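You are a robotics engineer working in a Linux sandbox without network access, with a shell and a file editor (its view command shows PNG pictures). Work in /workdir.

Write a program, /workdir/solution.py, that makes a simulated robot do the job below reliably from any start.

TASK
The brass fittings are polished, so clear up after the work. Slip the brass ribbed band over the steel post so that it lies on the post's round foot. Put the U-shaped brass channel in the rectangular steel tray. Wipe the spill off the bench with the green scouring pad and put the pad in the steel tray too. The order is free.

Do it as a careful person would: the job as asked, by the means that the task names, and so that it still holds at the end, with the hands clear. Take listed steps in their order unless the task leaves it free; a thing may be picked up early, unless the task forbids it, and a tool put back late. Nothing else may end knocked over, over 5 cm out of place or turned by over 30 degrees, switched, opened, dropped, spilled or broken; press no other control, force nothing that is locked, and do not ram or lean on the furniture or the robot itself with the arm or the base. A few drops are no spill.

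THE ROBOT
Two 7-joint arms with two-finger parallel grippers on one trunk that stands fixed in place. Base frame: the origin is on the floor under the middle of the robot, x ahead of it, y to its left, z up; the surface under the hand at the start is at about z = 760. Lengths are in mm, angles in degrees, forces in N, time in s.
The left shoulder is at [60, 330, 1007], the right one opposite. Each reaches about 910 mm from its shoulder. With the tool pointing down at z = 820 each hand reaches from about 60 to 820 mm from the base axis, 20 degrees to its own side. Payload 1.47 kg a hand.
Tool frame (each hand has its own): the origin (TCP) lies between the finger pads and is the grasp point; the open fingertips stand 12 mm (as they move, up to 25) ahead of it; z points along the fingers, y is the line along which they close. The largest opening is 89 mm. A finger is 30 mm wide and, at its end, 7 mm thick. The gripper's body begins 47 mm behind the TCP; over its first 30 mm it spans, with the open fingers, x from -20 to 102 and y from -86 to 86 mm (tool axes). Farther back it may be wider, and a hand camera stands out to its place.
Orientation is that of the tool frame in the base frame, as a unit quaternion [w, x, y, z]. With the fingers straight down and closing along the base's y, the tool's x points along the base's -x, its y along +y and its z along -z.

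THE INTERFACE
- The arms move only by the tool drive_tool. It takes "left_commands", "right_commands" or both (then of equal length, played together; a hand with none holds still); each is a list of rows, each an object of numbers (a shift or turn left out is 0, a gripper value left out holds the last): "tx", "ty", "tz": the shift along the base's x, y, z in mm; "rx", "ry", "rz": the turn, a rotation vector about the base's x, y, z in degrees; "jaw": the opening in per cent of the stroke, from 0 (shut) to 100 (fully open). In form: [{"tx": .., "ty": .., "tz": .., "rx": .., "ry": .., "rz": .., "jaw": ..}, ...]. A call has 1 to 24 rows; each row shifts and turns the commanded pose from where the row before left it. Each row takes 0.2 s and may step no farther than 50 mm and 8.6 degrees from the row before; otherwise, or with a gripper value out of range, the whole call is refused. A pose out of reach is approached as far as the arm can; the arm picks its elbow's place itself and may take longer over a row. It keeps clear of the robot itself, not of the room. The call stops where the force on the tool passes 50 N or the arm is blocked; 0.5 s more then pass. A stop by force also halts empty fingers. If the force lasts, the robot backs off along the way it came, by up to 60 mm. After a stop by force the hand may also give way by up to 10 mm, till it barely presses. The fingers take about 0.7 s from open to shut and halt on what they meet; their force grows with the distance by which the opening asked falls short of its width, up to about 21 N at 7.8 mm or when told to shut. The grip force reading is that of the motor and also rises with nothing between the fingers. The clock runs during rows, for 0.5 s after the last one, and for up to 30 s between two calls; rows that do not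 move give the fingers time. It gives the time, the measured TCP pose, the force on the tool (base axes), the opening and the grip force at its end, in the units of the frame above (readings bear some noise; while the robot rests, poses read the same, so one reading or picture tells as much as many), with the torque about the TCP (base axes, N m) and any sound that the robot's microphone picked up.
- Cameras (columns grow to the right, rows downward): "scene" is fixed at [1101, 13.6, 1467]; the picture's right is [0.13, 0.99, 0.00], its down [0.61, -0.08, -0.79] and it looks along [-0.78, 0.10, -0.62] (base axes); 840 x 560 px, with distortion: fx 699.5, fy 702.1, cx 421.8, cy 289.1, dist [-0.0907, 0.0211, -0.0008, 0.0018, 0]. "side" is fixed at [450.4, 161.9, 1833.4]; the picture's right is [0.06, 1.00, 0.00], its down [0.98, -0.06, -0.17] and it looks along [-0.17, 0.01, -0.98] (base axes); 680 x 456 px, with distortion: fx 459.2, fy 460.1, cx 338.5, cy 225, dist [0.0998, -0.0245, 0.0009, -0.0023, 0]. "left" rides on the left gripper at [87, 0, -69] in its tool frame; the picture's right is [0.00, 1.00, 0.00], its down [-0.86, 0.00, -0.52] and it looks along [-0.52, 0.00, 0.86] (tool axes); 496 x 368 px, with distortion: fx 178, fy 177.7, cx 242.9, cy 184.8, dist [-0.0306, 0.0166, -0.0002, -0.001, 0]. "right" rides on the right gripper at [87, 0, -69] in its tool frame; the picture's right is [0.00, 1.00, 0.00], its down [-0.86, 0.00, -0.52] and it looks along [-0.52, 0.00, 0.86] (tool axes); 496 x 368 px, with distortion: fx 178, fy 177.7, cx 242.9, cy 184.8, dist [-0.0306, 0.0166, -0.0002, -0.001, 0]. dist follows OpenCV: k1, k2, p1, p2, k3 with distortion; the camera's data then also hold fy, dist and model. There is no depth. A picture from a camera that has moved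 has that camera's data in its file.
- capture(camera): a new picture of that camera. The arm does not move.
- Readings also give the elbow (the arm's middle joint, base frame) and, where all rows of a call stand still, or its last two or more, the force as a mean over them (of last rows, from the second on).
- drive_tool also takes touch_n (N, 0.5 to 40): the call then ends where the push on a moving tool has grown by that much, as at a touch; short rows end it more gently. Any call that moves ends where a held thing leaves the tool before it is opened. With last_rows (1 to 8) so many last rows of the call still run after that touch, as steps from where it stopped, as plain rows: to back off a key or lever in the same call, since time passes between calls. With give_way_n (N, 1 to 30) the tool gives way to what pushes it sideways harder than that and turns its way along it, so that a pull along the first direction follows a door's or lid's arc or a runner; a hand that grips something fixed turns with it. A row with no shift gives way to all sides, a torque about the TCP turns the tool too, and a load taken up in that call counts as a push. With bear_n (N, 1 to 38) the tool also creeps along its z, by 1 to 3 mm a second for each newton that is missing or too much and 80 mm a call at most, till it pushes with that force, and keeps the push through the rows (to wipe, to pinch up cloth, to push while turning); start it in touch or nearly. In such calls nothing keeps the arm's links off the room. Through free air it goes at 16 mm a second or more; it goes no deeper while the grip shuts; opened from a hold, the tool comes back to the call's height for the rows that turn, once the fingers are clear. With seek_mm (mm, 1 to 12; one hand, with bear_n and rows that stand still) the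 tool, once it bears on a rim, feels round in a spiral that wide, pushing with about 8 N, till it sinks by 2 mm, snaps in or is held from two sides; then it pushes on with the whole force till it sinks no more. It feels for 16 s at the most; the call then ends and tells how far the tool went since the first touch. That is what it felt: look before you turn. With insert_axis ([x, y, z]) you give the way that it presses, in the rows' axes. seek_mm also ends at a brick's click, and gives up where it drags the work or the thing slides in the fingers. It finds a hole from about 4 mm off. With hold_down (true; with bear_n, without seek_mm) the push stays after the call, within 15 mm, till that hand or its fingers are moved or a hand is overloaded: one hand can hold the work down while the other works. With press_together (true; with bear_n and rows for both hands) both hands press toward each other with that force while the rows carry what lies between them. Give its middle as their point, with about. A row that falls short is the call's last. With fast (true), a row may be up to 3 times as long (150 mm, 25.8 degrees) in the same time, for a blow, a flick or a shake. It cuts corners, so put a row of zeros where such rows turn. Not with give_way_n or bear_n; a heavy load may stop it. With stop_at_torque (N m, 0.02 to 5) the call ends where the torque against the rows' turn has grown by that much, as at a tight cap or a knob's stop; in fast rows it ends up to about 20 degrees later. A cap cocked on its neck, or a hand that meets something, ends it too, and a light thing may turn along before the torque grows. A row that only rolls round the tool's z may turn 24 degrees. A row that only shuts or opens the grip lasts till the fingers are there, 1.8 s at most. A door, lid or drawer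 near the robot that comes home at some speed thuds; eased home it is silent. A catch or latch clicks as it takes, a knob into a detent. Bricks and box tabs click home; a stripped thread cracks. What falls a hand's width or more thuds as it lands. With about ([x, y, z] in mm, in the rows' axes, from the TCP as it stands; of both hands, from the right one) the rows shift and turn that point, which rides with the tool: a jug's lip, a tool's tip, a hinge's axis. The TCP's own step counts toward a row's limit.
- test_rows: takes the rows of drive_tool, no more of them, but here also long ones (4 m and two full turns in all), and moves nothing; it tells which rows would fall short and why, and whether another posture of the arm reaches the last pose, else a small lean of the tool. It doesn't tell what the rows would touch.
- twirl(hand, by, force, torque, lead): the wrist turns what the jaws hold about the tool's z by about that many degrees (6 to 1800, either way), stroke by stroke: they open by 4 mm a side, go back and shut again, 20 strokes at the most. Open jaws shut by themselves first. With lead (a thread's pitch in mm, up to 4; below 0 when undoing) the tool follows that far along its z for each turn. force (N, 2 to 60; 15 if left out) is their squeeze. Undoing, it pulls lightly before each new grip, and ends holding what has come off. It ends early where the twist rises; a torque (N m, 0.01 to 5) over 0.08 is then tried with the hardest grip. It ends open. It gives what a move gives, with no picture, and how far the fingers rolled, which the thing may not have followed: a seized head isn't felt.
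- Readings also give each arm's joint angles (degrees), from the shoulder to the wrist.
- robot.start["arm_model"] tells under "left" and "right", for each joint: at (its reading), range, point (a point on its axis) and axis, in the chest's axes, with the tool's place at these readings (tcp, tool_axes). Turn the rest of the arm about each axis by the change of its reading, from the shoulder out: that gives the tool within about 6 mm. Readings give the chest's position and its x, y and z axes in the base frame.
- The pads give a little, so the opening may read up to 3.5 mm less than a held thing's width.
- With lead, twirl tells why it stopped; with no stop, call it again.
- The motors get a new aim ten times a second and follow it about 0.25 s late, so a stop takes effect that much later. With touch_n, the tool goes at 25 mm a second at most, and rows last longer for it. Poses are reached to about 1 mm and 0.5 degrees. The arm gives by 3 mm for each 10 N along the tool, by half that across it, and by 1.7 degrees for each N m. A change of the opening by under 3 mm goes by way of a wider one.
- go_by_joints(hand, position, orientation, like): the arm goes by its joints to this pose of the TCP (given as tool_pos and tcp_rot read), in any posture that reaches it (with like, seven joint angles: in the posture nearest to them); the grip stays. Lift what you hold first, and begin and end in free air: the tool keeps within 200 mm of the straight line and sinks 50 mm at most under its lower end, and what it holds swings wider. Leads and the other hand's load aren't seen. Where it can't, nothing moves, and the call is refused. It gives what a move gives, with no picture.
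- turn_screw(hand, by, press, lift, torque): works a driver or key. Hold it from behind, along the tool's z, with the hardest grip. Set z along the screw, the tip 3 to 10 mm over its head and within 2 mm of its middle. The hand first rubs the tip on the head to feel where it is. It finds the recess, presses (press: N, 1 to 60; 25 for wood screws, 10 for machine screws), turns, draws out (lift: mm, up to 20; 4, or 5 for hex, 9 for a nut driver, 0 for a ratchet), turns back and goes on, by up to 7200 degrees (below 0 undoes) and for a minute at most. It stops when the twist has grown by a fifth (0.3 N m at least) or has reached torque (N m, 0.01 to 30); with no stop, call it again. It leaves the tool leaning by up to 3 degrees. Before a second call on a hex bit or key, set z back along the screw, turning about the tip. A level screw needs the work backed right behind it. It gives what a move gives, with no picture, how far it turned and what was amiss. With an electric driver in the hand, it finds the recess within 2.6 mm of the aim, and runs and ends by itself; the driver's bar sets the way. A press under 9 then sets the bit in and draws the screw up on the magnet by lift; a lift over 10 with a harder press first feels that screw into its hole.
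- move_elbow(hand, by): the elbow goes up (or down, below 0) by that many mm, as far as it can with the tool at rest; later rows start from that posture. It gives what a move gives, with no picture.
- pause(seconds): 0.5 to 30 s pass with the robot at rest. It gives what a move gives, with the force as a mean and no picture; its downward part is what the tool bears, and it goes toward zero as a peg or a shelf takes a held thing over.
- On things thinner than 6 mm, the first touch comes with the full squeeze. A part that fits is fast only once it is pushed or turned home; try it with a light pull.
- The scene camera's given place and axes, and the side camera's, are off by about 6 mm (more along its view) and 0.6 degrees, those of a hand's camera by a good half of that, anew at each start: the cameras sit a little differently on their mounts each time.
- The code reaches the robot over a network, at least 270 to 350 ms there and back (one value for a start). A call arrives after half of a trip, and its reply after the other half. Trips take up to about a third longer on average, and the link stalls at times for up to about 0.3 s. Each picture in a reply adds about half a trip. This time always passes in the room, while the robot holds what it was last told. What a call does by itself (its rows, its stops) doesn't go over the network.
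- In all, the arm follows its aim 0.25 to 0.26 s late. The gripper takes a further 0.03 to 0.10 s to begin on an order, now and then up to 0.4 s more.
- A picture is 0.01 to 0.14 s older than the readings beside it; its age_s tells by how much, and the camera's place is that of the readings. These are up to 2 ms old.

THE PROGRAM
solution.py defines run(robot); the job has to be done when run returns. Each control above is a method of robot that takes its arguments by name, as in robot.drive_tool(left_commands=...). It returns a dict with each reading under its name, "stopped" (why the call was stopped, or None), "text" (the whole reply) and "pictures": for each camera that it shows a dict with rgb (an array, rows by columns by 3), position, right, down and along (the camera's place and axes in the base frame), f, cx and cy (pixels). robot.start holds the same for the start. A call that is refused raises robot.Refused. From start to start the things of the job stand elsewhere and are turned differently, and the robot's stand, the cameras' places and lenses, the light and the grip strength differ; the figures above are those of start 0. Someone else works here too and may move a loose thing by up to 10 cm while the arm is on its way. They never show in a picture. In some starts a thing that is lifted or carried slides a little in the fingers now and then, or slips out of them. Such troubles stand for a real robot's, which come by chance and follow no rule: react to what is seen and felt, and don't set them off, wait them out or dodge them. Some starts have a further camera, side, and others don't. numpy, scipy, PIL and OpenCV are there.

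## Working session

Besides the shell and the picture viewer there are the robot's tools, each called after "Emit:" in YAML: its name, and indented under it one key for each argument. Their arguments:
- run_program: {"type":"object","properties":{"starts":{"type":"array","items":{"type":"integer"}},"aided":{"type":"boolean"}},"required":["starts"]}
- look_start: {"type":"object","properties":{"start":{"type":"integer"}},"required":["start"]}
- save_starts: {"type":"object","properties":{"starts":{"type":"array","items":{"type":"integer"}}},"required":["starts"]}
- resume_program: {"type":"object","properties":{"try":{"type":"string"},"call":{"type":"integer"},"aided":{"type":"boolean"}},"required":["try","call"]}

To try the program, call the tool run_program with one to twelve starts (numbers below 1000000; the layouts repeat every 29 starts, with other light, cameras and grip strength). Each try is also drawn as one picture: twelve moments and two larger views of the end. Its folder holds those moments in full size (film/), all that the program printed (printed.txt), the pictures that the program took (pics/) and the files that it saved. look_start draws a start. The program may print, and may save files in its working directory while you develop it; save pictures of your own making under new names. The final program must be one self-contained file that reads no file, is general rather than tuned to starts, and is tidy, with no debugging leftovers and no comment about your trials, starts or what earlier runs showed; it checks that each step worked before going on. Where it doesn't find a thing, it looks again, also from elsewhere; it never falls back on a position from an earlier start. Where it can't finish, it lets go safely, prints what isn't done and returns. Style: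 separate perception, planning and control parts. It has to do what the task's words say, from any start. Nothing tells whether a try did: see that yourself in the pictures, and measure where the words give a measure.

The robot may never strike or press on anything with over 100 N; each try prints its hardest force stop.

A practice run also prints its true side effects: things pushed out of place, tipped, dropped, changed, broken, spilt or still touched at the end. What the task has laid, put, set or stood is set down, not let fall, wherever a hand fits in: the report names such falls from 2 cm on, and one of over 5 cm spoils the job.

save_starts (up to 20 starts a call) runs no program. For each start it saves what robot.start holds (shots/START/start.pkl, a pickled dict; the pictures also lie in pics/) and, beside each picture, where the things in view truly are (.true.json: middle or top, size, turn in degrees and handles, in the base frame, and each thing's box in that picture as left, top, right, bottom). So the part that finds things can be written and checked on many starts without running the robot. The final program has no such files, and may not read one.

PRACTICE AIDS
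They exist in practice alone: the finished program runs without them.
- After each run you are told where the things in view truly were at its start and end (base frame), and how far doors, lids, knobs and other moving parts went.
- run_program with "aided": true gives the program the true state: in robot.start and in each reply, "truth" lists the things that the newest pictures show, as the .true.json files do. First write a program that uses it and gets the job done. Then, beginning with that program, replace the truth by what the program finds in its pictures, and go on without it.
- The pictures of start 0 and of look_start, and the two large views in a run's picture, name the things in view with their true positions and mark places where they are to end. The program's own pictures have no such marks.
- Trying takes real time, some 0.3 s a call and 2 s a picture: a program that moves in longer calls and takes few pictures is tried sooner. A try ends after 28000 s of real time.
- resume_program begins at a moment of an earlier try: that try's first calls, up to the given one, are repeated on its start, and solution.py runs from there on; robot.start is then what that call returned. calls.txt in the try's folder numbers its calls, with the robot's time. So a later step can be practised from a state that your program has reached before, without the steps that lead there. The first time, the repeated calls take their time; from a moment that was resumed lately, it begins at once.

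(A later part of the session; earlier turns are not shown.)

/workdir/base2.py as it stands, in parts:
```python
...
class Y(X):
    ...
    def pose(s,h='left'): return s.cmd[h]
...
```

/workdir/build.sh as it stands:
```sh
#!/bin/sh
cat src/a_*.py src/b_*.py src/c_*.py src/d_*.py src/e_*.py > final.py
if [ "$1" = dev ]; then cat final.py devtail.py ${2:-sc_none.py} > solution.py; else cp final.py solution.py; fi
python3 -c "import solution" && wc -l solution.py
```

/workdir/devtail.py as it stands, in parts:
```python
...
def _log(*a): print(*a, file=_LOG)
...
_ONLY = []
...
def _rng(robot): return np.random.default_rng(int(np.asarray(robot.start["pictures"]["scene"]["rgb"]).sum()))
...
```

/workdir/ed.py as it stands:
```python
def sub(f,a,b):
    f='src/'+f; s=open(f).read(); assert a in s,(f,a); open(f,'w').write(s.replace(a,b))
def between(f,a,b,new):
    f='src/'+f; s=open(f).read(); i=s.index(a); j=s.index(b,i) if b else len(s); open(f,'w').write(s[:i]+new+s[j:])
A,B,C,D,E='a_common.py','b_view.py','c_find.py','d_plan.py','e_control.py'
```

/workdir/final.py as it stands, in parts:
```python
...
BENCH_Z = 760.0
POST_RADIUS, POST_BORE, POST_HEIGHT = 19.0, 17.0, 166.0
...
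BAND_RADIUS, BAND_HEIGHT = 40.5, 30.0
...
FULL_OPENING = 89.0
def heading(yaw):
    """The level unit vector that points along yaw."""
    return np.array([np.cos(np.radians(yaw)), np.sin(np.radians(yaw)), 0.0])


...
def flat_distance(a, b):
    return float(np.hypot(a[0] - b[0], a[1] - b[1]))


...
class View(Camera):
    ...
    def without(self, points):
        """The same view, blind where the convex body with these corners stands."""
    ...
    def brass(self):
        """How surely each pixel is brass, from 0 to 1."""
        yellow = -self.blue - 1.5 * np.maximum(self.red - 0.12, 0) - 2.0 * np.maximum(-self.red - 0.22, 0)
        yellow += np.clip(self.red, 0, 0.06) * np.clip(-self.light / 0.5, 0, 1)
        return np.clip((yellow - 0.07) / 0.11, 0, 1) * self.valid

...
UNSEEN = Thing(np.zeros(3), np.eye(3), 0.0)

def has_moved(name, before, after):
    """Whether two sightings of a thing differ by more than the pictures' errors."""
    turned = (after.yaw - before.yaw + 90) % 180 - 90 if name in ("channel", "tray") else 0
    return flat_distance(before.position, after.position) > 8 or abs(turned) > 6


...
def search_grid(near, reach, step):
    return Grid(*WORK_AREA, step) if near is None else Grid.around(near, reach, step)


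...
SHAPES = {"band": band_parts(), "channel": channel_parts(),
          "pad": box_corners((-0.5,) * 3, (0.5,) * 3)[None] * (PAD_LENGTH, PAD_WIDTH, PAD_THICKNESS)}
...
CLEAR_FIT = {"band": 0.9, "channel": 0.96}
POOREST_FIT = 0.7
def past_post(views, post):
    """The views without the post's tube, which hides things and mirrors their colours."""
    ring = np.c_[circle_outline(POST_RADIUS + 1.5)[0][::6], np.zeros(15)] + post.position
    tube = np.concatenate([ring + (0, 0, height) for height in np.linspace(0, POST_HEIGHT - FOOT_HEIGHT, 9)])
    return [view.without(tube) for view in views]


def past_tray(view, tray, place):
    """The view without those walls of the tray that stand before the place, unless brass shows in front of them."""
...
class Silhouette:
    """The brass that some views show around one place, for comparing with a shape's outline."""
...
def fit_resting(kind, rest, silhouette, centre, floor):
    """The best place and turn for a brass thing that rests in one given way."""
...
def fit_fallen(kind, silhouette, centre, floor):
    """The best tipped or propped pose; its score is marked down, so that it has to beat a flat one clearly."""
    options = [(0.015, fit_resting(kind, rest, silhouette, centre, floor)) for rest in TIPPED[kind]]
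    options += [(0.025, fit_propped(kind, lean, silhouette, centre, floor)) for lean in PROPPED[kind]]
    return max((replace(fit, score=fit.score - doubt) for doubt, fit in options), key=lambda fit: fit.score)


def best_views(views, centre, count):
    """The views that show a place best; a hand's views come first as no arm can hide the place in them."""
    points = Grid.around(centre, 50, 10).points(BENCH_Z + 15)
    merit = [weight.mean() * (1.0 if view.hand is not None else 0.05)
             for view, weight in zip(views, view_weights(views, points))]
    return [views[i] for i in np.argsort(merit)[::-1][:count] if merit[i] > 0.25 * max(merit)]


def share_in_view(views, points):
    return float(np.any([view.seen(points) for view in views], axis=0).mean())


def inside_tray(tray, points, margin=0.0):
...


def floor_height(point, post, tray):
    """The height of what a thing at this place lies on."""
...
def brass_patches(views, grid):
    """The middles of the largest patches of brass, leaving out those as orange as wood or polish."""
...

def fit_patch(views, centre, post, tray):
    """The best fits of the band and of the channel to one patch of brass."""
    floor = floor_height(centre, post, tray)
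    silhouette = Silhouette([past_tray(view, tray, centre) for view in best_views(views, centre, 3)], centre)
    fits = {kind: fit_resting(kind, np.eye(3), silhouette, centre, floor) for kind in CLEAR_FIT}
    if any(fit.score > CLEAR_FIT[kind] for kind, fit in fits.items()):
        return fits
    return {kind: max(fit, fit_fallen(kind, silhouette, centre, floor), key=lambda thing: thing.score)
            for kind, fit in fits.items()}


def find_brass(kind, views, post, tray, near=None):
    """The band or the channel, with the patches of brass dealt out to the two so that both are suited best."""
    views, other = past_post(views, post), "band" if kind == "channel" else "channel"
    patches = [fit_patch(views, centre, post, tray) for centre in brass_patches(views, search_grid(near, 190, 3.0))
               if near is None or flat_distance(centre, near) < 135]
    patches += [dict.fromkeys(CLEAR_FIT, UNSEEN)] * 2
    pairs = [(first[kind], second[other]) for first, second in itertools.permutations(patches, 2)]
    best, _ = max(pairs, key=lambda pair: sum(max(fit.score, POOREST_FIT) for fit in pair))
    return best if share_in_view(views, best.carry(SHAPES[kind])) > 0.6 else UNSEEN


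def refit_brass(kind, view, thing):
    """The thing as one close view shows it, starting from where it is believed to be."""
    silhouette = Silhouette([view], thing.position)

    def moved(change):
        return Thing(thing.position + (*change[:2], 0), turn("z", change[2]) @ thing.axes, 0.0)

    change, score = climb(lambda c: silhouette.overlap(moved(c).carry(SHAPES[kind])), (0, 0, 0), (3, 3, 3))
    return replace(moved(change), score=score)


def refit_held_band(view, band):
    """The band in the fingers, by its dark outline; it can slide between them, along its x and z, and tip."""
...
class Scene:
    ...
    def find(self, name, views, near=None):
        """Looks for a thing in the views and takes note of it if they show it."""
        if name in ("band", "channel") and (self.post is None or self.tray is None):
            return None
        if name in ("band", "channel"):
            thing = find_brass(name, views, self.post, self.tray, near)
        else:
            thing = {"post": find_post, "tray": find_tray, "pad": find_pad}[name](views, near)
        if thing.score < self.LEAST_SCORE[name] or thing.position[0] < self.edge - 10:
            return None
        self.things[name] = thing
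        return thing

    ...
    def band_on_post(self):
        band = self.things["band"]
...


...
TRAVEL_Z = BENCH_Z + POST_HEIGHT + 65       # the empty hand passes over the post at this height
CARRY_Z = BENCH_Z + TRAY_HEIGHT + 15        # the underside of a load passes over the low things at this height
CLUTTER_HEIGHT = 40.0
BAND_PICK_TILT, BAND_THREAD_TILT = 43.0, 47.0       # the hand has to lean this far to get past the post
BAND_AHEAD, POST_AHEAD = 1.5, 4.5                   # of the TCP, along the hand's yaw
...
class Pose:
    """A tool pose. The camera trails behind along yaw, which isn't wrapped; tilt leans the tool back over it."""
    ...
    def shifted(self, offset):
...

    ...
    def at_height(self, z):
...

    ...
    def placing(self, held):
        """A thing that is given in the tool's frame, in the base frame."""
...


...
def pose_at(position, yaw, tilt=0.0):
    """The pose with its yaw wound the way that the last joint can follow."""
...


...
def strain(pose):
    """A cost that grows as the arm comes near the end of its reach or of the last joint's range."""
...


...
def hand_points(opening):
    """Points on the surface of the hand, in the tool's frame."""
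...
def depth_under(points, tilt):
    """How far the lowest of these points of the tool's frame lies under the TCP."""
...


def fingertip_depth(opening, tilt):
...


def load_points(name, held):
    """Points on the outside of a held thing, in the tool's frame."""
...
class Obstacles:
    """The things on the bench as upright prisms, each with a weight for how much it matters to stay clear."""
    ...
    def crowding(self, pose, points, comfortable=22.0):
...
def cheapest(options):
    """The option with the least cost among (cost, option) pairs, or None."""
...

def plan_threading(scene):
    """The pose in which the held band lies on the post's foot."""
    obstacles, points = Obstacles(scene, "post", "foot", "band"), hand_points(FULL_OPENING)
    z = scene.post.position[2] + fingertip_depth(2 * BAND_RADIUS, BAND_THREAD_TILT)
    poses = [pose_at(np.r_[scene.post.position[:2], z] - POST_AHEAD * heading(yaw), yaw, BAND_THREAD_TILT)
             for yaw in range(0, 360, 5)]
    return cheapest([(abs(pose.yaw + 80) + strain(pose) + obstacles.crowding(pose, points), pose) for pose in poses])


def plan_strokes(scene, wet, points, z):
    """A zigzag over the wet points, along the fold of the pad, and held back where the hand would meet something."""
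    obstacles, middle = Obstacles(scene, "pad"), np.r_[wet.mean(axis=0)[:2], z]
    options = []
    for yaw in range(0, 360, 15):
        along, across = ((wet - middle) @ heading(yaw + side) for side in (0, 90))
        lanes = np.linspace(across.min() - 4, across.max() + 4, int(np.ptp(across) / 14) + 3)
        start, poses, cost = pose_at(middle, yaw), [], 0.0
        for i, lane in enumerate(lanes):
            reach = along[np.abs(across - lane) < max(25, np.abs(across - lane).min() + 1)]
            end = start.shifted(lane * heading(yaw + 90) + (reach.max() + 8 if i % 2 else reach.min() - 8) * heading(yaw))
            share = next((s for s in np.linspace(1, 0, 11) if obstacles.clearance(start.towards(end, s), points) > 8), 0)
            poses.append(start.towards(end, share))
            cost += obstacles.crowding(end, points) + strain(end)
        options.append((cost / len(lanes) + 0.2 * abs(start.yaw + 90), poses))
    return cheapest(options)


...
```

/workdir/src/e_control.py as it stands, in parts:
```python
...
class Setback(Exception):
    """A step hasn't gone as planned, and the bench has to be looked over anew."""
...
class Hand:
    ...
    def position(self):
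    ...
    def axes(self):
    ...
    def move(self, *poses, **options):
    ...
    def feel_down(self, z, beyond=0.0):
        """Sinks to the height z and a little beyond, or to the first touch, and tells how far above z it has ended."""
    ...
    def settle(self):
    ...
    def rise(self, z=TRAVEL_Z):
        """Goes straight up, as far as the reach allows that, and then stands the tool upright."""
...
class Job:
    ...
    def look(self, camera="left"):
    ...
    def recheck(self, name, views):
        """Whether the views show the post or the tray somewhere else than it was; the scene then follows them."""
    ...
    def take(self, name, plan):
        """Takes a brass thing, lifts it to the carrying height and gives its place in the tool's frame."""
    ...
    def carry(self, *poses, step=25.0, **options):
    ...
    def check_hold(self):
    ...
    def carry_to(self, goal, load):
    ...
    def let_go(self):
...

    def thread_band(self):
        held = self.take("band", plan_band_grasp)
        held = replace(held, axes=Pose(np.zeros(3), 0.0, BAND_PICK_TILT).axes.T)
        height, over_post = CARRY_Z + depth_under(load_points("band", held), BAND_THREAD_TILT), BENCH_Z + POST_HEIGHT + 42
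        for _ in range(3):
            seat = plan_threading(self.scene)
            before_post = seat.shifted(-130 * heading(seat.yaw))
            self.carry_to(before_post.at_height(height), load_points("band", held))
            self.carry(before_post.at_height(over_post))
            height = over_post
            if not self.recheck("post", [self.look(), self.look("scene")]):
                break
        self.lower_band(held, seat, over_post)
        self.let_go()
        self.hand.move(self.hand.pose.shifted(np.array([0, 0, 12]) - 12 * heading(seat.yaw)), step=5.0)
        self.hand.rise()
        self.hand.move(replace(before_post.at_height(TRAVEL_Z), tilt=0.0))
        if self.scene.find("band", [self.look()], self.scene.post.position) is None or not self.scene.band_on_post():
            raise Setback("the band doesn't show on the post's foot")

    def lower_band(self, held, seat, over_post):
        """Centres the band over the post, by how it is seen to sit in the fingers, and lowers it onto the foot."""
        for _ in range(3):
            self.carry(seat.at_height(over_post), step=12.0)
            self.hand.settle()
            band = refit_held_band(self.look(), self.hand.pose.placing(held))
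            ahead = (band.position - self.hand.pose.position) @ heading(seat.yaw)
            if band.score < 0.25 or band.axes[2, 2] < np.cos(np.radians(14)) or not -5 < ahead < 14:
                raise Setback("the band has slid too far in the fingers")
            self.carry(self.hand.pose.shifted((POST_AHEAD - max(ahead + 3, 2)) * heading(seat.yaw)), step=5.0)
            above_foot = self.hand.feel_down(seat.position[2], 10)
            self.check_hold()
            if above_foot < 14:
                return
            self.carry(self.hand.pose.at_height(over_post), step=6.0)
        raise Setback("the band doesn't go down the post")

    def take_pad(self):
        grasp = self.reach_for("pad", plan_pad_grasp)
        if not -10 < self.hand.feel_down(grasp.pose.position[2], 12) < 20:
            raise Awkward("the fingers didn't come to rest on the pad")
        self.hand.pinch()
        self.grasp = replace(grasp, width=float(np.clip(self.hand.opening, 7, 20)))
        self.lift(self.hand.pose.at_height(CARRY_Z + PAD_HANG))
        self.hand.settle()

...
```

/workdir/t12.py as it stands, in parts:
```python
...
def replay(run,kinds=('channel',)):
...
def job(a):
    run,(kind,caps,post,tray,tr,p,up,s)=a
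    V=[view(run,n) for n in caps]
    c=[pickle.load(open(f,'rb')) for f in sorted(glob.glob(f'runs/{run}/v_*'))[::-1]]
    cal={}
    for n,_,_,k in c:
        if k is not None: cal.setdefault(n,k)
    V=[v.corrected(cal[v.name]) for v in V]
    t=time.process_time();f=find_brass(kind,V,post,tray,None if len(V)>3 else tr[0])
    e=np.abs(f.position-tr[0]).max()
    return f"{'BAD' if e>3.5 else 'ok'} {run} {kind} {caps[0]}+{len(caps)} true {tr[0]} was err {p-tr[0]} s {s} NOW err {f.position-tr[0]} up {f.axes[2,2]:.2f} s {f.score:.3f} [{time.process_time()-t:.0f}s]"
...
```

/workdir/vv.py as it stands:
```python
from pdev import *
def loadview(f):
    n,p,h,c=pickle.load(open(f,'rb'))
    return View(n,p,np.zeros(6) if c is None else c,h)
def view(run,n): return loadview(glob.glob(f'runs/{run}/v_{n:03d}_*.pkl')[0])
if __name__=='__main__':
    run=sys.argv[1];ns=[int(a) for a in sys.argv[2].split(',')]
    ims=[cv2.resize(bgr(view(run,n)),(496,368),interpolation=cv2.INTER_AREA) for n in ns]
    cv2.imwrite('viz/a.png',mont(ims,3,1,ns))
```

View /workdir/viz/a.png

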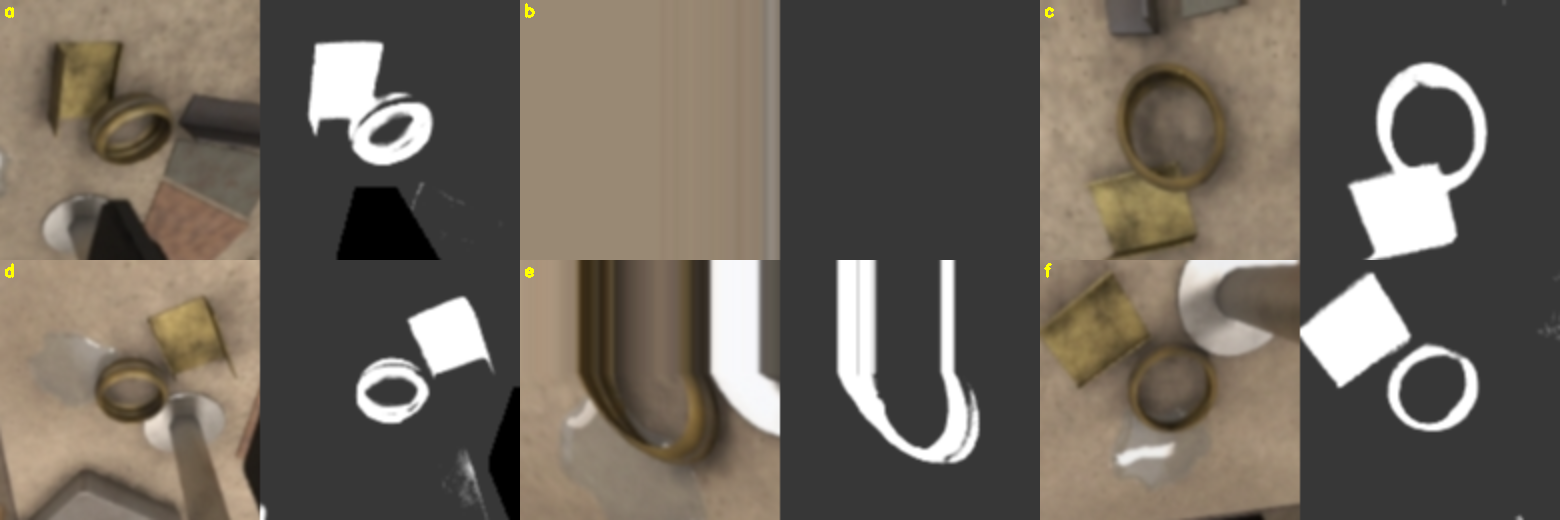

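```bash
cd /workdir && cat > p8.py <<'EOF'
from ed import *
between(C,'def fit_patch','def refit_brass','''def fit_patch(views, centre, post, tray):
    """The best fits of the band and of the channel to one patch of brass."""
    floor = floor_height(centre, post, tray)
    silhouette = Silhouette([past_tray(view, tray, centre) for view in best_views(views, centre, 3)], centre)
    fits = {kind: fit_resting(kind, np.eye(3), silhouette, centre, floor) for kind in CLEAR_FIT}
    if any(fit.score > CLEAR_FIT[kind] for kind, fit in fits.items()):
        return fits
    return {kind: best_of([fit, fit_fallen(kind, silhouette, centre, floor)]) for kind, fit in fits.items()}


def find_brass(views, post, tray, near=None):
    """The band and the channel. The patches of brass are dealt out to suit both; then each is sought beside
    the other, as two things that touch make only one patch."""
    def patches(views, near):
        return [fit_patch(views, centre, post, tray) for centre in brass_patches(views, search_grid(near, 190, 3.0))
                if near is None or flat_distance(centre, near) < 135]

    def if_shown(kind, fit, views):
        return fit if share_in_view(views, fit.carry(SHAPES[kind])) > 0.6 else UNSEEN

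    views = past_post(views, post)
    deals = [{"band": first["band"], "channel": second["channel"]} for first, second in
             itertools.permutations(patches(views, near) + [dict.fromkeys(CLEAR_FIT, UNSEEN)] * 2, 2)]
    deal = max(deals, key=lambda deal: sum(max(fit.score, POOREST_FIT - 0.15) for fit in deal.values()))
    found = {kind: if_shown(kind, fit, views) for kind, fit in deal.items()}
    for kind, other in 2 * (("band", "channel"), ("channel", "band")):
        if found[kind].score < CLEAR_FIT[kind] and found[other] is not UNSEEN:
            rest = [view.without(found[other].carry(SHAPES[other]).reshape(-1, 3)) for view in views]
            beside = [if_shown(kind, patch[kind], rest) for patch in patches(rest, found[other].position)]
            found[kind] = best_of([found[kind], *beside])
    return found


''')
sub(C,'''def has_moved(''','''def best_of(things):
    return max(things, key=lambda thing: thing.score)


def has_moved(''')
sub(C,"return max((replace(fit, score=fit.score - doubt) for doubt, fit in options), key=lambda fit: fit.score)","return best_of(replace(fit, score=fit.score - doubt) for doubt, fit in options)")
sub(C,"thing = find_brass(name, views, self.post, self.tray, near)","thing = find_brass(views, self.post, self.tray, near)[name]")
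between(D,'def plan_threading','def plan_strokes','''def plan_threading(scene):
    """The pose in which the held band lies on the post's foot, and one from which the hand comes over the post."""
    obstacles, points = Obstacles(scene, "post", "foot", "band"), hand_points(FULL_OPENING)
    z = scene.post.position[2] + fingertip_depth(2 * BAND_RADIUS, BAND_THREAD_TILT)
    options = []
    for yaw in range(0, 360, 5):
        seat = pose_at(np.r_[scene.post.position[:2], z] - POST_AHEAD * heading(yaw), yaw, BAND_THREAD_TILT)
        approach = seat.shifted(-130 * heading(yaw)).at_height(OVER_POST_Z)
        cost = abs(seat.yaw + 80) + strain(seat) + strain(approach) + obstacles.crowding(seat, points)
        options.append((cost, (seat, approach)))
    return cheapest(options)


''')
sub(D,"CLUTTER_HEIGHT = 40.0\n","OVER_POST_Z = BENCH_Z + POST_HEIGHT + 42    # the hand brings the band over the post at this height\nCLUTTER_HEIGHT = 40.0\n")
between(E,'    def thread_band','    def take_pad','''    def thread_band(self):
        held = self.take("band", plan_band_grasp)
        held = replace(held, axes=Pose(np.zeros(3), 0.0, BAND_PICK_TILT).axes.T)
        load = load_points("band", held)
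        height = CARRY_Z + depth_under(load, BAND_THREAD_TILT)
        for _ in range(3):
            seat, approach = plan_threading(self.scene)
            self.carry_to(approach.at_height(height), load)
            self.carry(approach)
            height = OVER_POST_Z
            if not self.recheck("post", [self.look(), self.look("scene")]):
                break
        self.lower_band(held, seat)
        self.let_go()
        self.hand.move(self.hand.pose.shifted(np.array([0, 0, 12]) - 12 * heading(seat.yaw)), step=5.0)
        self.hand.rise()
        self.hand.move(replace(approach.at_height(TRAVEL_Z), tilt=0.0))
        if self.scene.find("band", [self.look()], self.scene.post.position) is None or not self.scene.band_on_post():
            raise Setback("the band doesn't show on the post's foot")

    def lower_band(self, held, seat):
        """Centres the band over the post, by how it is seen to sit in the fingers, and lowers it onto the foot."""
        for _ in range(3):
            self.carry(seat.at_height(OVER_POST_Z), step=12.0)
            self.hand.settle()
            band = refit_held_band(self.look(), self.hand.pose.placing(held))
            ahead = (band.position - self.hand.pose.position) @ heading(seat.yaw)
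            if band.score < 0.25 or band.axes[2, 2] < np.cos(np.radians(14)) or not -5 < ahead < 14:
                raise Setback("the band has slid too far in the fingers")
            self.carry(self.hand.pose.shifted((POST_AHEAD - max(ahead + 3, 2)) * heading(seat.yaw)), step=5.0)
            above_foot = self.hand.feel_down(seat.position[2], 10)
            self.check_hold()
            if above_foot < 14:
                return
            self.carry(self.hand.pose.at_height(OVER_POST_Z), step=6.0)
        raise Setback("the band doesn't go down the post")

''')
EOF
python3 p8.py; sed -i 's/f=find_brass(kind,V,post,tray,None if len(V)>3 else tr\[0\])/f=find_brass(V,post,tray,None if len(V)>3 else tr[0])[kind]/' t12.py
cat > t13.py <<'EOF'
from t12 import *
np.set_printoptions(precision=1)
for run,ns,c in (('015_start39',(44,46,48,50,52),(617,239,780,567,282)),('015_start40',(40,42,44,46,48),(482,152,775,539,213)),('013_start18',(4,6,8,10,12),(440,405,775,550,387))):
    kind,caps,post,tray,tr,p,up,s=(replay(run,('band',))[0])
    V=[view(run,n) for n in ns+(ns[-1]+1,)]
    t=time.process_time()
    print(run,c,{k:(f.position,round(f.score,3),round(f.axes[2,2],2)) for k,f in find_brass(V,post,tray).items()},time.process_time()-t)
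EOF
python3 t13.py
```

```text
015_start39 (617, 239, 780, 567, 282) {'band': (array([615.9, 238.5, 781.1]), 0.913, np.float64(0.98)), 'channel': (array([566.5, 281.3, 780. ]), 0.987, np.float64(1.0))} 10.616756468999998
015_start40 (482, 152, 775, 539, 213) {'band': (array([482.2, 151.7, 775. ]), 0.92, np.float64(1.0)), 'channel': (array([539.7, 213.3, 780. ]), 0.985, np.float64(1.0))} 6.045994051000001
013_start18 (440, 405, 775, 550, 387) {'band': (array([438. , 409.5, 775. ]), 0.688, np.float64(1.0)), 'channel': (array([555.4, 390.9, 780. ]), 0.947, np.float64(1.0))} 24.942500213
```

```bash
cd /workdir && export OMP_NUM_THREADS=1; timeout 570 python3 t12.py channel,band 013_start14 013_start18 013_start33 014_start29 014_start34 015_start35 015_start37 > viz/reg.txt; grep -c ^ok viz/reg.txt; grep BAD viz/reg.txt;  awk '{for(i=1;i<=NF;i++) if($i=="s") s=$(i+1); if (s<0.87) print}' viz/reg.txt; awk '{print $NF}' viz/reg.txt | tr -d '[]s' | sort -n | tail -3
cat > sc_c.py <<'EOF'
def _scenario(robot):
    global ATTEMPTS
    ATTEMPTS = 4
    _ONLY[:] = ["pad", "spill"]
    r = _rng(robot); mode = r.integers(5); u = r.uniform()
    _log("MODE", mode, u)
    d = lambda p, job: flat_distance(p, job.spill_area.mean(0))
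    if mode == 0: return ["pad", lambda p, job: d(p, job) < 40 + 250 * u]
    if mode == 1: return ["pad", lambda p, job: p[2] < 810 and d(p, job) < 20 + 40 * u and job.hand.position[2] < 810]
    if mode == 2: return ["pad", lambda p, job: p[2] > 820 and d(p, job) < 100 and job.hand.position[2] < 810]
    return ["pad", lambda p, job: job.wiped and bool(inside_tray(job.scene.tray, p, 50 * u - 35))]
EOF
./build.sh dev sc_c.py
```

```text
78
BAD 014_start29 channel 109+1 true [ 320. -161.  794.] was err [-2.1  0.8  0. ] s 0.84 NOW err [-7.2 -1.9 17.1] up 0.58 s 0.844 [2s]
ok 013_start14 band 78+1 true [550.  91. 781.] was err [-125.5 -167.5   13.4] s 0.96 NOW err [-0.  -1.5  0. ] up 1.00 s 0.813 [1s]
ok 013_start14 band 82+6 true [550.  91. 781.] was err [-0.3 -1.1  0. ] s 0.85 NOW err [-0.3 -1.1  0. ] up 1.00 s 0.853 [8s]
ok 013_start14 band 178+6 true [550.  91. 781.] was err [-0.8 -1.3  0. ] s 0.85 NOW err [-0.8 -1.3  0. ] up 1.00 s 0.847 [9s]
BAD 014_start29 channel 109+1 true [ 320. -161.  794.] was err [-2.1  0.8  0. ] s 0.84 NOW err [-7.2 -1.9 17.1] up 0.58 s 0.844 [2s]
ok 015_start35 band 43+6 true [729. 381. 781.] was err [-1.6  0.3 -0.1] s 0.85 NOW err [-1.6  0.3 -0.1] up 0.98 s 0.854 [5s]
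ok 015_start35 band 75+6 true [764. 357. 775.] was err [-0.8  0.6  0. ] s 0.86 NOW err [-0.8  0.6  0. ] up 1.00 s 0.864 [4s]
12
12
12
1671 solution.py
```

Emit:
run_program:
  starts: [41,42,43,44,45,46,47,48]
  aided: true

```text
start 41: the program ran to its end; ended at 315 s after 131 calls; force stops 0; side effects: none; picture: runs/016_start41/film.png
truly, at the start (base frame, mm): brass ribbed band middle [608.0, 405.0, 775.0], turned 8.0 degrees; ring post top [600.0, 140.0, 766.0], turned -90.0 degrees; brass channel middle [427.0, 483.0, 780.0], turned 161.0 degrees; steel tray middle [492.0, -93.0, 780.0], turned 44.0 degrees; scouring pad middle [720.0, 469.0, 765.0]; steel tray top [492.0, -93.0, 764.0], turned -46.0 degrees; ring post middle [600.0, 140.0, 843.0], turned -90.0 degrees; rusty plate middle [746.0, 117.0, 761.0], turned -90.0 degrees
truly, at the end (base frame, mm): brass ribbed band middle [608.0, 405.0, 775.0], turned 8.0 degrees; ring post top [600.0, 140.0, 766.0], turned -90.0 degrees; brass channel middle [427.0, 483.0, 780.0], turned 161.0 degrees; steel tray middle [492.0, -93.0, 780.0], turned 44.0 degrees; scouring pad middle [493.0, -61.0, 771.0]; steel tray top [492.0, -93.0, 764.0], turned -46.0 degrees; stone chip middle [748.0, 365.0, 767.0], turned -33.0 degrees; ring post middle [600.0, 140.0, 843.0], turned -90.0 degrees; stone chip middle [758.0, 444.0, 763.0], turned -125.0 degrees; stone chip middle [760.0, 330.0, 768.0], turned -59.0 degrees; stone chip middle [768.0, 382.0, 764.0], turned -17.0 degrees; stone chip middle [759.0, 510.0, 764.0], turned -169.0 degrees; angle iron middle [749.0, 291.0, 777.0], turned 171.0 degrees; stone chip middle [801.0, 408.0, 763.0], turned -40.0 degrees; stone chip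 middle [795.0, 359.0, 763.0], turned 16.0 degrees; stone chip middle [799.0, 327.0, 765.0], turned -80.0 degrees
Setback: the pad has slipped from the fingers
Setback: the hand has no room at the pad
The job is done.

start 42: the program ran to its end; ended at 381 s after 143 calls; force stops 0; side effects: scourer was laid on the spill, not wiped over it; picture: runs/016_start42/film.png
truly, at the start (base frame, mm): brass ribbed band middle [481.0, 548.0, 775.0], turned -23.0 degrees; ring post top [500.0, 90.0, 766.0], turned -90.0 degrees; brass channel middle [456.0, 281.0, 780.0], turned -167.0 degrees; steel tray middle [398.0, -182.0, 780.0], turned 143.0 degrees; scouring pad middle [620.0, 419.0, 765.0]; steel tray top [398.0, -182.0, 764.0], turned 53.0 degrees; ring post middle [500.0, 90.0, 843.0], turned -90.0 degrees; rusty plate middle [646.0, 68.0, 761.0], turned -90.0 degrees; stone chip middle [648.0, 315.0, 767.0], turned -33.0 degrees; angle iron middle [649.0, 241.0, 777.0], turned 171.0 degrees; stone chip middle [660.0, 280.0, 768.0], turned -59.0 degrees; stone chip middle [658.0, 394.0, 763.0], turned -125.0 degrees; stone chip middle [668.0, 332.0, 764.0], turned -17.0 degrees; stone chip middle [659.0, 458.0, 765.0], turned -161.0 degrees; stone chip middle [695.0, 309.0, 763.0], turned 16.0 degrees; scrap plate middle [646.0, 158.0, 761.0], turned -90.0 degrees
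truly, at the end (base frame, mm): brass ribbed band middle [481.0, 548.0, 775.0], turned -23.0 degrees; ring post top [500.0, 90.0, 766.0], turned -90.0 degrees; brass channel middle [467.0, 232.0, 790.0], turned -167.0 degrees; steel tray middle [398.0, -182.0, 780.0], turned 143.0 degrees; scouring pad middle [490.0, 213.0, 769.0]; steel tray top [398.0, -182.0, 764.0], turned 53.0 degrees; stone chip middle [658.0, 394.0, 763.0], turned -125.0 degrees; stone chip middle [658.0, 461.0, 764.0], turned -171.0 degrees; stone chip middle [648.0, 315.0, 767.0], turned -33.0 degrees; stone chip middle [668.0, 332.0, 764.0], turned -17.0 degrees; stone chip middle [660.0, 280.0, 768.0], turned -59.0 degrees; stone chip middle [701.0, 358.0, 763.0], turned -40.0 degrees; stone chip middle [715.0, 415.0, 762.0], turned -72.0 degrees; stone chip middle [695.0, 309.0, 763.0], turned 16.0 degrees; angle iron middle [649.0, 241.0, 777.0], turned 171.0 degrees; stone chip middle [717.0, 329.0, 763.0], turned -1.0 degrees
Setback: the pad has slipped from the fingers
Setback: from close by the pad doesn't lie as it seemed to
Setback: the hand has no room at the pad
Setback: the hand has no room at the pad
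Not done: the pad isn't in the tray.
Not done: the spill isn't known to be wiped up.

start 43: the program ran to its end; ended at 272 s after 127 calls; force stops 0; side effects: none; picture: runs/016_start43/film.png
truly, at the start (base frame, mm): brass ribbed band middle [556.0, 479.0, 775.0], turned 85.0 degrees; ring post top [550.0, 90.0, 766.0], turned -90.0 degrees; brass channel middle [530.0, 208.0, 780.0], turned -49.0 degrees; steel tray middle [472.0, -130.0, 780.0], turned 163.0 degrees; scouring pad middle [670.0, 419.0, 765.0]; steel tray top [472.0, -130.0, 764.0], turned 73.0 degrees; ring post middle [550.0, 90.0, 843.0], turned -90.0 degrees; rusty plate middle [696.0, 68.0, 761.0], turned -90.0 degrees; polish tin middle [700.0, -290.0, 774.0], turned -90.0 degrees; scrap plate middle [696.0, 158.0, 761.0], turned -90.0 degrees; cement flake middle [795.0, 20.0, 762.0], turned 29.0 degrees
truly, at the end (base frame, mm): brass ribbed band middle [556.0, 479.0, 775.0], turned 85.0 degrees; ring post top [550.0, 90.0, 766.0], turned -90.0 degrees; brass channel middle [530.0, 208.0, 780.0], turned -49.0 degrees; steel tray middle [472.0, -130.0, 780.0], turned 163.0 degrees; scouring pad middle [403.0, -116.0, 771.0]; steel tray top [472.0, -130.0, 764.0], turned 73.0 degrees; stone chip middle [708.0, 394.0, 763.0], turned -125.0 degrees; stone chip middle [709.0, 460.0, 764.0], turned -167.0 degrees; stone chip middle [698.0, 315.0, 767.0], turned -33.0 degrees; stone chip middle [718.0, 332.0, 764.0], turned -17.0 degrees; stone chip middle [710.0, 280.0, 768.0], turned -59.0 degrees; stone chip middle [751.0, 358.0, 763.0], turned -40.0 degrees; angle iron middle [699.0, 241.0, 777.0], turned 171.0 degrees; stone chip middle [765.0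, 415.0, 762.0], turned -72.0 degrees; stone chip middle [745.0, 309.0, 763.0], turned 16.0 degrees; stone chip middle [767.0, 329.0, 763.0], turned -1.0 degrees
Setback: the pad has slipped from the fingers
The job is done.

start 44: the program ran to its end; ended at 263 s after 124 calls; force stops 0; side effects: none; picture: runs/016_start44/film.png
truly, at the start (base frame, mm): brass ribbed band middle [305.0, 287.0, 775.0], turned 88.0 degrees; ring post top [500.0, 90.0, 766.0], turned -90.0 degrees; brass channel middle [407.0, 489.0, 780.0], turned 32.0 degrees; steel tray middle [413.0, -159.0, 780.0], turned 100.0 degrees; scouring pad middle [620.0, 419.0, 765.0]; steel tray top [413.0, -159.0, 764.0], turned 10.0 degrees; ring post middle [500.0, 90.0, 843.0], turned -90.0 degrees; rusty plate middle [646.0, 68.0, 761.0], turned -90.0 degrees; scrap plate middle [646.0, 158.0, 761.0], turned -90.0 degrees; cement flake middle [745.0, 20.0, 762.0], turned 29.0 degrees; angle iron middle [649.0, 241.0, 777.0], turned 171.0 degrees; polish tin middle [650.0, -290.0, 774.0], turned -90.0 degrees; cement flake middle [776.0, 100.0, 762.0], turned 13.0 degrees; cement flake middle [770.0, 125.0, 761.0], turned 40.0 degrees; cement flake middle [798.0, 46.0, 762.0], turned 48.0 degrees
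truly, at the end (base frame, mm): brass ribbed band middle [305.0, 287.0, 775.0], turned 88.0 degrees; ring post top [500.0, 90.0, 766.0], turned -90.0 degrees; brass channel middle [407.0, 489.0, 780.0], turned 32.0 degrees; steel tray middle [413.0, -159.0, 780.0], turned 100.0 degrees; scouring pad middle [394.0, -98.0, 771.0]; steel tray top [413.0, -159.0, 764.0], turned 10.0 degrees; stone chip middle [658.0, 394.0, 763.0], turned -125.0 degrees; stone chip middle [659.0, 460.0, 764.0], turned -168.0 degrees; stone chip middle [648.0, 315.0, 767.0], turned -33.0 degrees; stone chip middle [668.0, 332.0, 764.0], turned -17.0 degrees; stone chip middle [660.0, 280.0, 768.0], turned -59.0 degrees; stone chip middle [701.0, 358.0, 763.0], turned -40.0 degrees; stone chip middle [715.0, 415.0, 762.0], turned -72.0 degrees; stone chip middle [695.0, 309.0, 763.0], turned 16.0 degrees; angle iron middle [649.0, 241.0, 777.0], turned 171.0 degrees; stone chip middle [717.0, 329.0, 763.0], turned -1.0 degrees
Setback: the pad has slipped from the fingers
The job is done.

start 45: the program ran to its end; ended at 238 s after 110 calls; force stops 0; side effects: none; picture: runs/016_start45/film.png
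truly, at the start (base frame, mm): brass ribbed band middle [377.0, 577.0, 775.0], turned -160.0 degrees; ring post top [550.0, 90.0, 766.0], turned -90.0 degrees; brass channel middle [565.0, 200.0, 780.0], turned 85.0 degrees; steel tray middle [453.0, -157.0, 780.0], turned -69.0 degrees; scouring pad middle [669.0, 419.0, 765.0]; steel tray top [453.0, -157.0, 764.0], turned -159.0 degrees; ring post middle [550.0, 90.0, 843.0], turned -90.0 degrees; stone chip middle [698.0, 316.0, 767.0], turned -33.0 degrees; stone chip middle [708.0, 395.0, 763.0], turned -125.0 degrees; stone chip middle [709.0, 459.0, 765.0], turned -161.0 degrees; stone chip middle [718.0, 332.0, 764.0], turned -17.0 degrees; stone chip middle [710.0, 280.0, 768.0], turned -59.0 degrees; angle iron middle [699.0, 241.0, 777.0], turned 171.0 degrees; stone chip middle [751.0, 358.0, 763.0], turned -40.0 degrees; stone chip middle [745.0, 309.0, 763.0], turned 16.0 degrees; stone chip middle [765.0, 415.0, 762.0], turned -72.0 degrees
truly, at the end (base frame, mm): brass ribbed band middle [377.0, 577.0, 775.0], turned -160.0 degrees; ring post top [550.0, 90.0, 766.0], turned -90.0 degrees; brass channel middle [565.0, 200.0, 780.0], turned 85.0 degrees; steel tray middle [453.0, -157.0, 780.0], turned -69.0 degrees; scouring pad middle [424.0, -101.0, 771.0]; steel tray top [453.0, -157.0, 764.0], turned -159.0 degrees; stone chip middle [708.0, 394.0, 763.0], turned -125.0 degrees; stone chip middle [707.0, 464.0, 764.0], turned -179.0 degrees; stone chip middle [698.0, 316.0, 767.0], turned -33.0 degrees; stone chip middle [718.0, 332.0, 764.0], turned -17.0 degrees; stone chip middle [710.0, 280.0, 768.0], turned -59.0 degrees; stone chip middle [751.0, 358.0, 763.0], turned -40.0 degrees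; angle iron middle [699.0, 241.0, 777.0], turned 171.0 degrees; stone chip middle [765.0, 415.0, 762.0], turned -72.0 degrees; stone chip middle [745.0, 309.0, 763.0], turned 16.0 degrees; stone chip middle [767.0, 329.0, 763.0], turned -1.0 degrees
Setback: the pad has slipped from the fingers
The job is done.

start 46: the program ran to its end; ended at 347 s after 157 calls; force stops 0; side effects: none; picture: runs/016_start46/film.png
truly, at the start (base frame, mm): brass ribbed band middle [505.0, 634.0, 775.0], turned -173.0 degrees; ring post top [550.0, 90.0, 766.0], turned -90.0 degrees; brass channel middle [455.0, 387.0, 780.0], turned -140.0 degrees; steel tray middle [419.0, -120.0, 780.0], turned 78.0 degrees; scouring pad middle [669.0, 419.0, 765.0]; steel tray top [419.0, -120.0, 764.0], turned -12.0 degrees; ring post middle [550.0, 90.0, 843.0], turned -90.0 degrees; rusty plate middle [696.0, 68.0, 761.0], turned -90.0 degrees; scrap plate middle [696.0, 158.0, 761.0], turned -90.0 degrees; angle iron middle [699.0, 241.0, 777.0], turned 171.0 degrees
truly, at the end (base frame, mm): brass ribbed band middle [505.0, 634.0, 775.0], turned -173.0 degrees; ring post top [550.0, 90.0, 766.0], turned -90.0 degrees; brass channel middle [455.0, 387.0, 780.0], turned -140.0 degrees; steel tray middle [419.0, -120.0, 780.0], turned 78.0 degrees; scouring pad middle [442.0, -50.0, 773.0]; steel tray top [419.0, -120.0, 764.0], turned -12.0 degrees; stone chip middle [708.0, 394.0, 763.0], turned -125.0 degrees; stone chip middle [709.0, 460.0, 764.0], turned -166.0 degrees; stone chip middle [698.0, 316.0, 767.0], turned -33.0 degrees; stone chip middle [718.0, 332.0, 764.0], turned -17.0 degrees; stone chip middle [710.0, 280.0, 768.0], turned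 -59.0 degrees; stone chip middle [751.0, 358.0, 763.0], turned -40.0 degrees; angle iron middle [699.0, 241.0, 777.0], turned 171.0 degrees; stone chip middle [765.0, 415.0, 762.0], turned -72.0 degrees; stone chip middle [745.0, 309.0, 763.0], turned 16.0 degrees; stone chip middle [767.0, 329.0, 763.0], turned -1.0 degrees
Setback: the pad has slipped from the fingers
Setback: the hand has no room at the pad
The job is done.

start 47: the program ran to its end; ended at 283 s after 122 calls; force stops 0; side effects: none; picture: runs/016_start47/film.png
truly, at the start (base frame, mm): brass ribbed band middle [440.0, 405.0, 775.0], turned 159.0 degrees; ring post top [550.0, 90.0, 766.0], turned -90.0 degrees; brass channel middle [550.0, 387.0, 780.0], turned 11.0 degrees; steel tray middle [477.0, -156.0, 780.0], turned 67.0 degrees; scouring pad middle [669.0, 419.0, 765.0]; steel tray top [477.0, -156.0, 764.0], turned -23.0 degrees; ring post middle [550.0, 90.0, 843.0], turned -90.0 degrees; rusty plate middle [696.0, 68.0, 761.0], turned -90.0 degrees; stone chip middle [698.0, 316.0, 767.0], turned -33.0 degrees; scrap plate middle [696.0, 158.0, 761.0], turned -90.0 degrees; angle iron middle [699.0, 241.0, 777.0], turned 171.0 degrees; stone chip middle [710.0, 280.0, 768.0], turned -59.0 degrees; polish tin middle [700.0, -290.0, 774.0], turned -90.0 degrees; stone chip middle [718.0, 332.0, 764.0], turned -17.0 degrees; stone chip middle [709.0, 459.0, 765.0], turned -161.0 degrees; stone chip middle [745.0, 309.0, 763.0], turned 16.0 degrees
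truly, at the end (base frame, mm): brass ribbed band middle [440.0, 405.0, 775.0], turned 159.0 degrees; ring post top [550.0, 90.0, 766.0], turned -90.0 degrees; brass channel middle [550.0, 387.0, 780.0], turned 11.0 degrees; steel tray middle [477.0, -156.0, 780.0], turned 66.0 degrees; scouring pad middle [505.0, -100.0, 774.0]; steel tray top [477.0, -156.0, 764.0], turned -24.0 degrees; stone chip middle [708.0, 394.0, 763.0], turned -125.0 degrees; stone chip middle [708.0, 461.0, 764.0], turned -169.0 degrees; stone chip middle [698.0, 316.0, 767.0], turned -33.0 degrees; stone chip middle [718.0, 332.0, 764.0], turned -17.0 degrees; stone chip middle [710.0, 280.0, 768.0], turned -59.0 degrees; stone chip middle [751.0, 358.0, 763.0], turned -40.0 degrees; angle iron middle [699.0, 241.0, 777.0], turned 171.0 degrees; stone chip middle [765.0, 415.0, 762.0], turned -72.0 degrees; stone chip middle [745.0, 309.0, 763.0], turned 16.0 degrees; stone chip middle [767.0, 329.0, 763.0], turned -1.0 degrees
Setback: the pad has slipped from the fingers
The job is done.

start 48: the program ran to its end; ended at 281 s after 125 calls; force stops 0; side effects: none; picture: runs/016_start48/film.png
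truly, at the start (base frame, mm): brass ribbed band middle [491.0, 473.0, 775.0], turned -32.0 degrees; ring post top [500.0, 40.0, 766.0], turned -90.0 degrees; brass channel middle [319.0, 293.0, 780.0], turned -178.0 degrees; steel tray middle [383.0, -210.0, 780.0], turned 116.0 degrees; scouring pad middle [620.0, 369.0, 765.0]; steel tray top [383.0, -210.0, 764.0], turned 26.0 degrees; ring post middle [500.0, 40.0, 843.0], turned -90.0 degrees; rusty plate middle [646.0, 18.0, 761.0], turned -90.0 degrees; stone chip middle [648.0, 265.0, 767.0], turned -33.0 degrees; angle iron middle [649.0, 191.0, 777.0], turned 171.0 degrees; scrap plate middle [646.0, 108.0, 761.0], turned -90.0 degrees; stone chip middle [660.0, 230.0, 768.0], turned -59.0 degrees; stone chip middle [668.0, 282.0, 764.0], turned -17.0 degrees; stone chip middle [658.0, 344.0, 763.0], turned -125.0 degrees
truly, at the end (base frame, mm): brass ribbed band middle [491.0, 473.0, 775.0], turned -32.0 degrees; ring post top [500.0, 40.0, 766.0], turned -90.0 degrees; brass channel middle [319.0, 293.0, 780.0], turned -178.0 degrees; steel tray middle [383.0, -210.0, 780.0], turned 116.0 degrees; scouring pad middle [346.0, -159.0, 771.0]; steel tray top [383.0, -210.0, 764.0], turned 26.0 degrees; stone chip middle [659.0, 409.0, 764.0], turned -165.0 degrees; stone chip middle [658.0, 344.0, 763.0], turned -125.0 degrees; stone chip middle [648.0, 265.0, 767.0], turned -33.0 degrees; stone chip middle [668.0, 282.0, 764.0], turned -17.0 degrees; stone chip middle [617.0, 617.0, 763.0], turned 69.0 degrees; stone chip middle [715.0, 365.0, 762.0], turned -72.0 degrees; stone chip middle [701.0, 308.0, 763.0], turned -40.0 degrees; stone chip middle [660.0, 230.0, 768.0], turned -59.0 degrees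; stone chip middle [641.0, 628.0, 764.0], turned -32.0 degrees; sheet offcut middle [603.0, 652.0, 761.0], turned -90.0 degrees
Setback: the pad has slipped from the fingers
The job is done.
```

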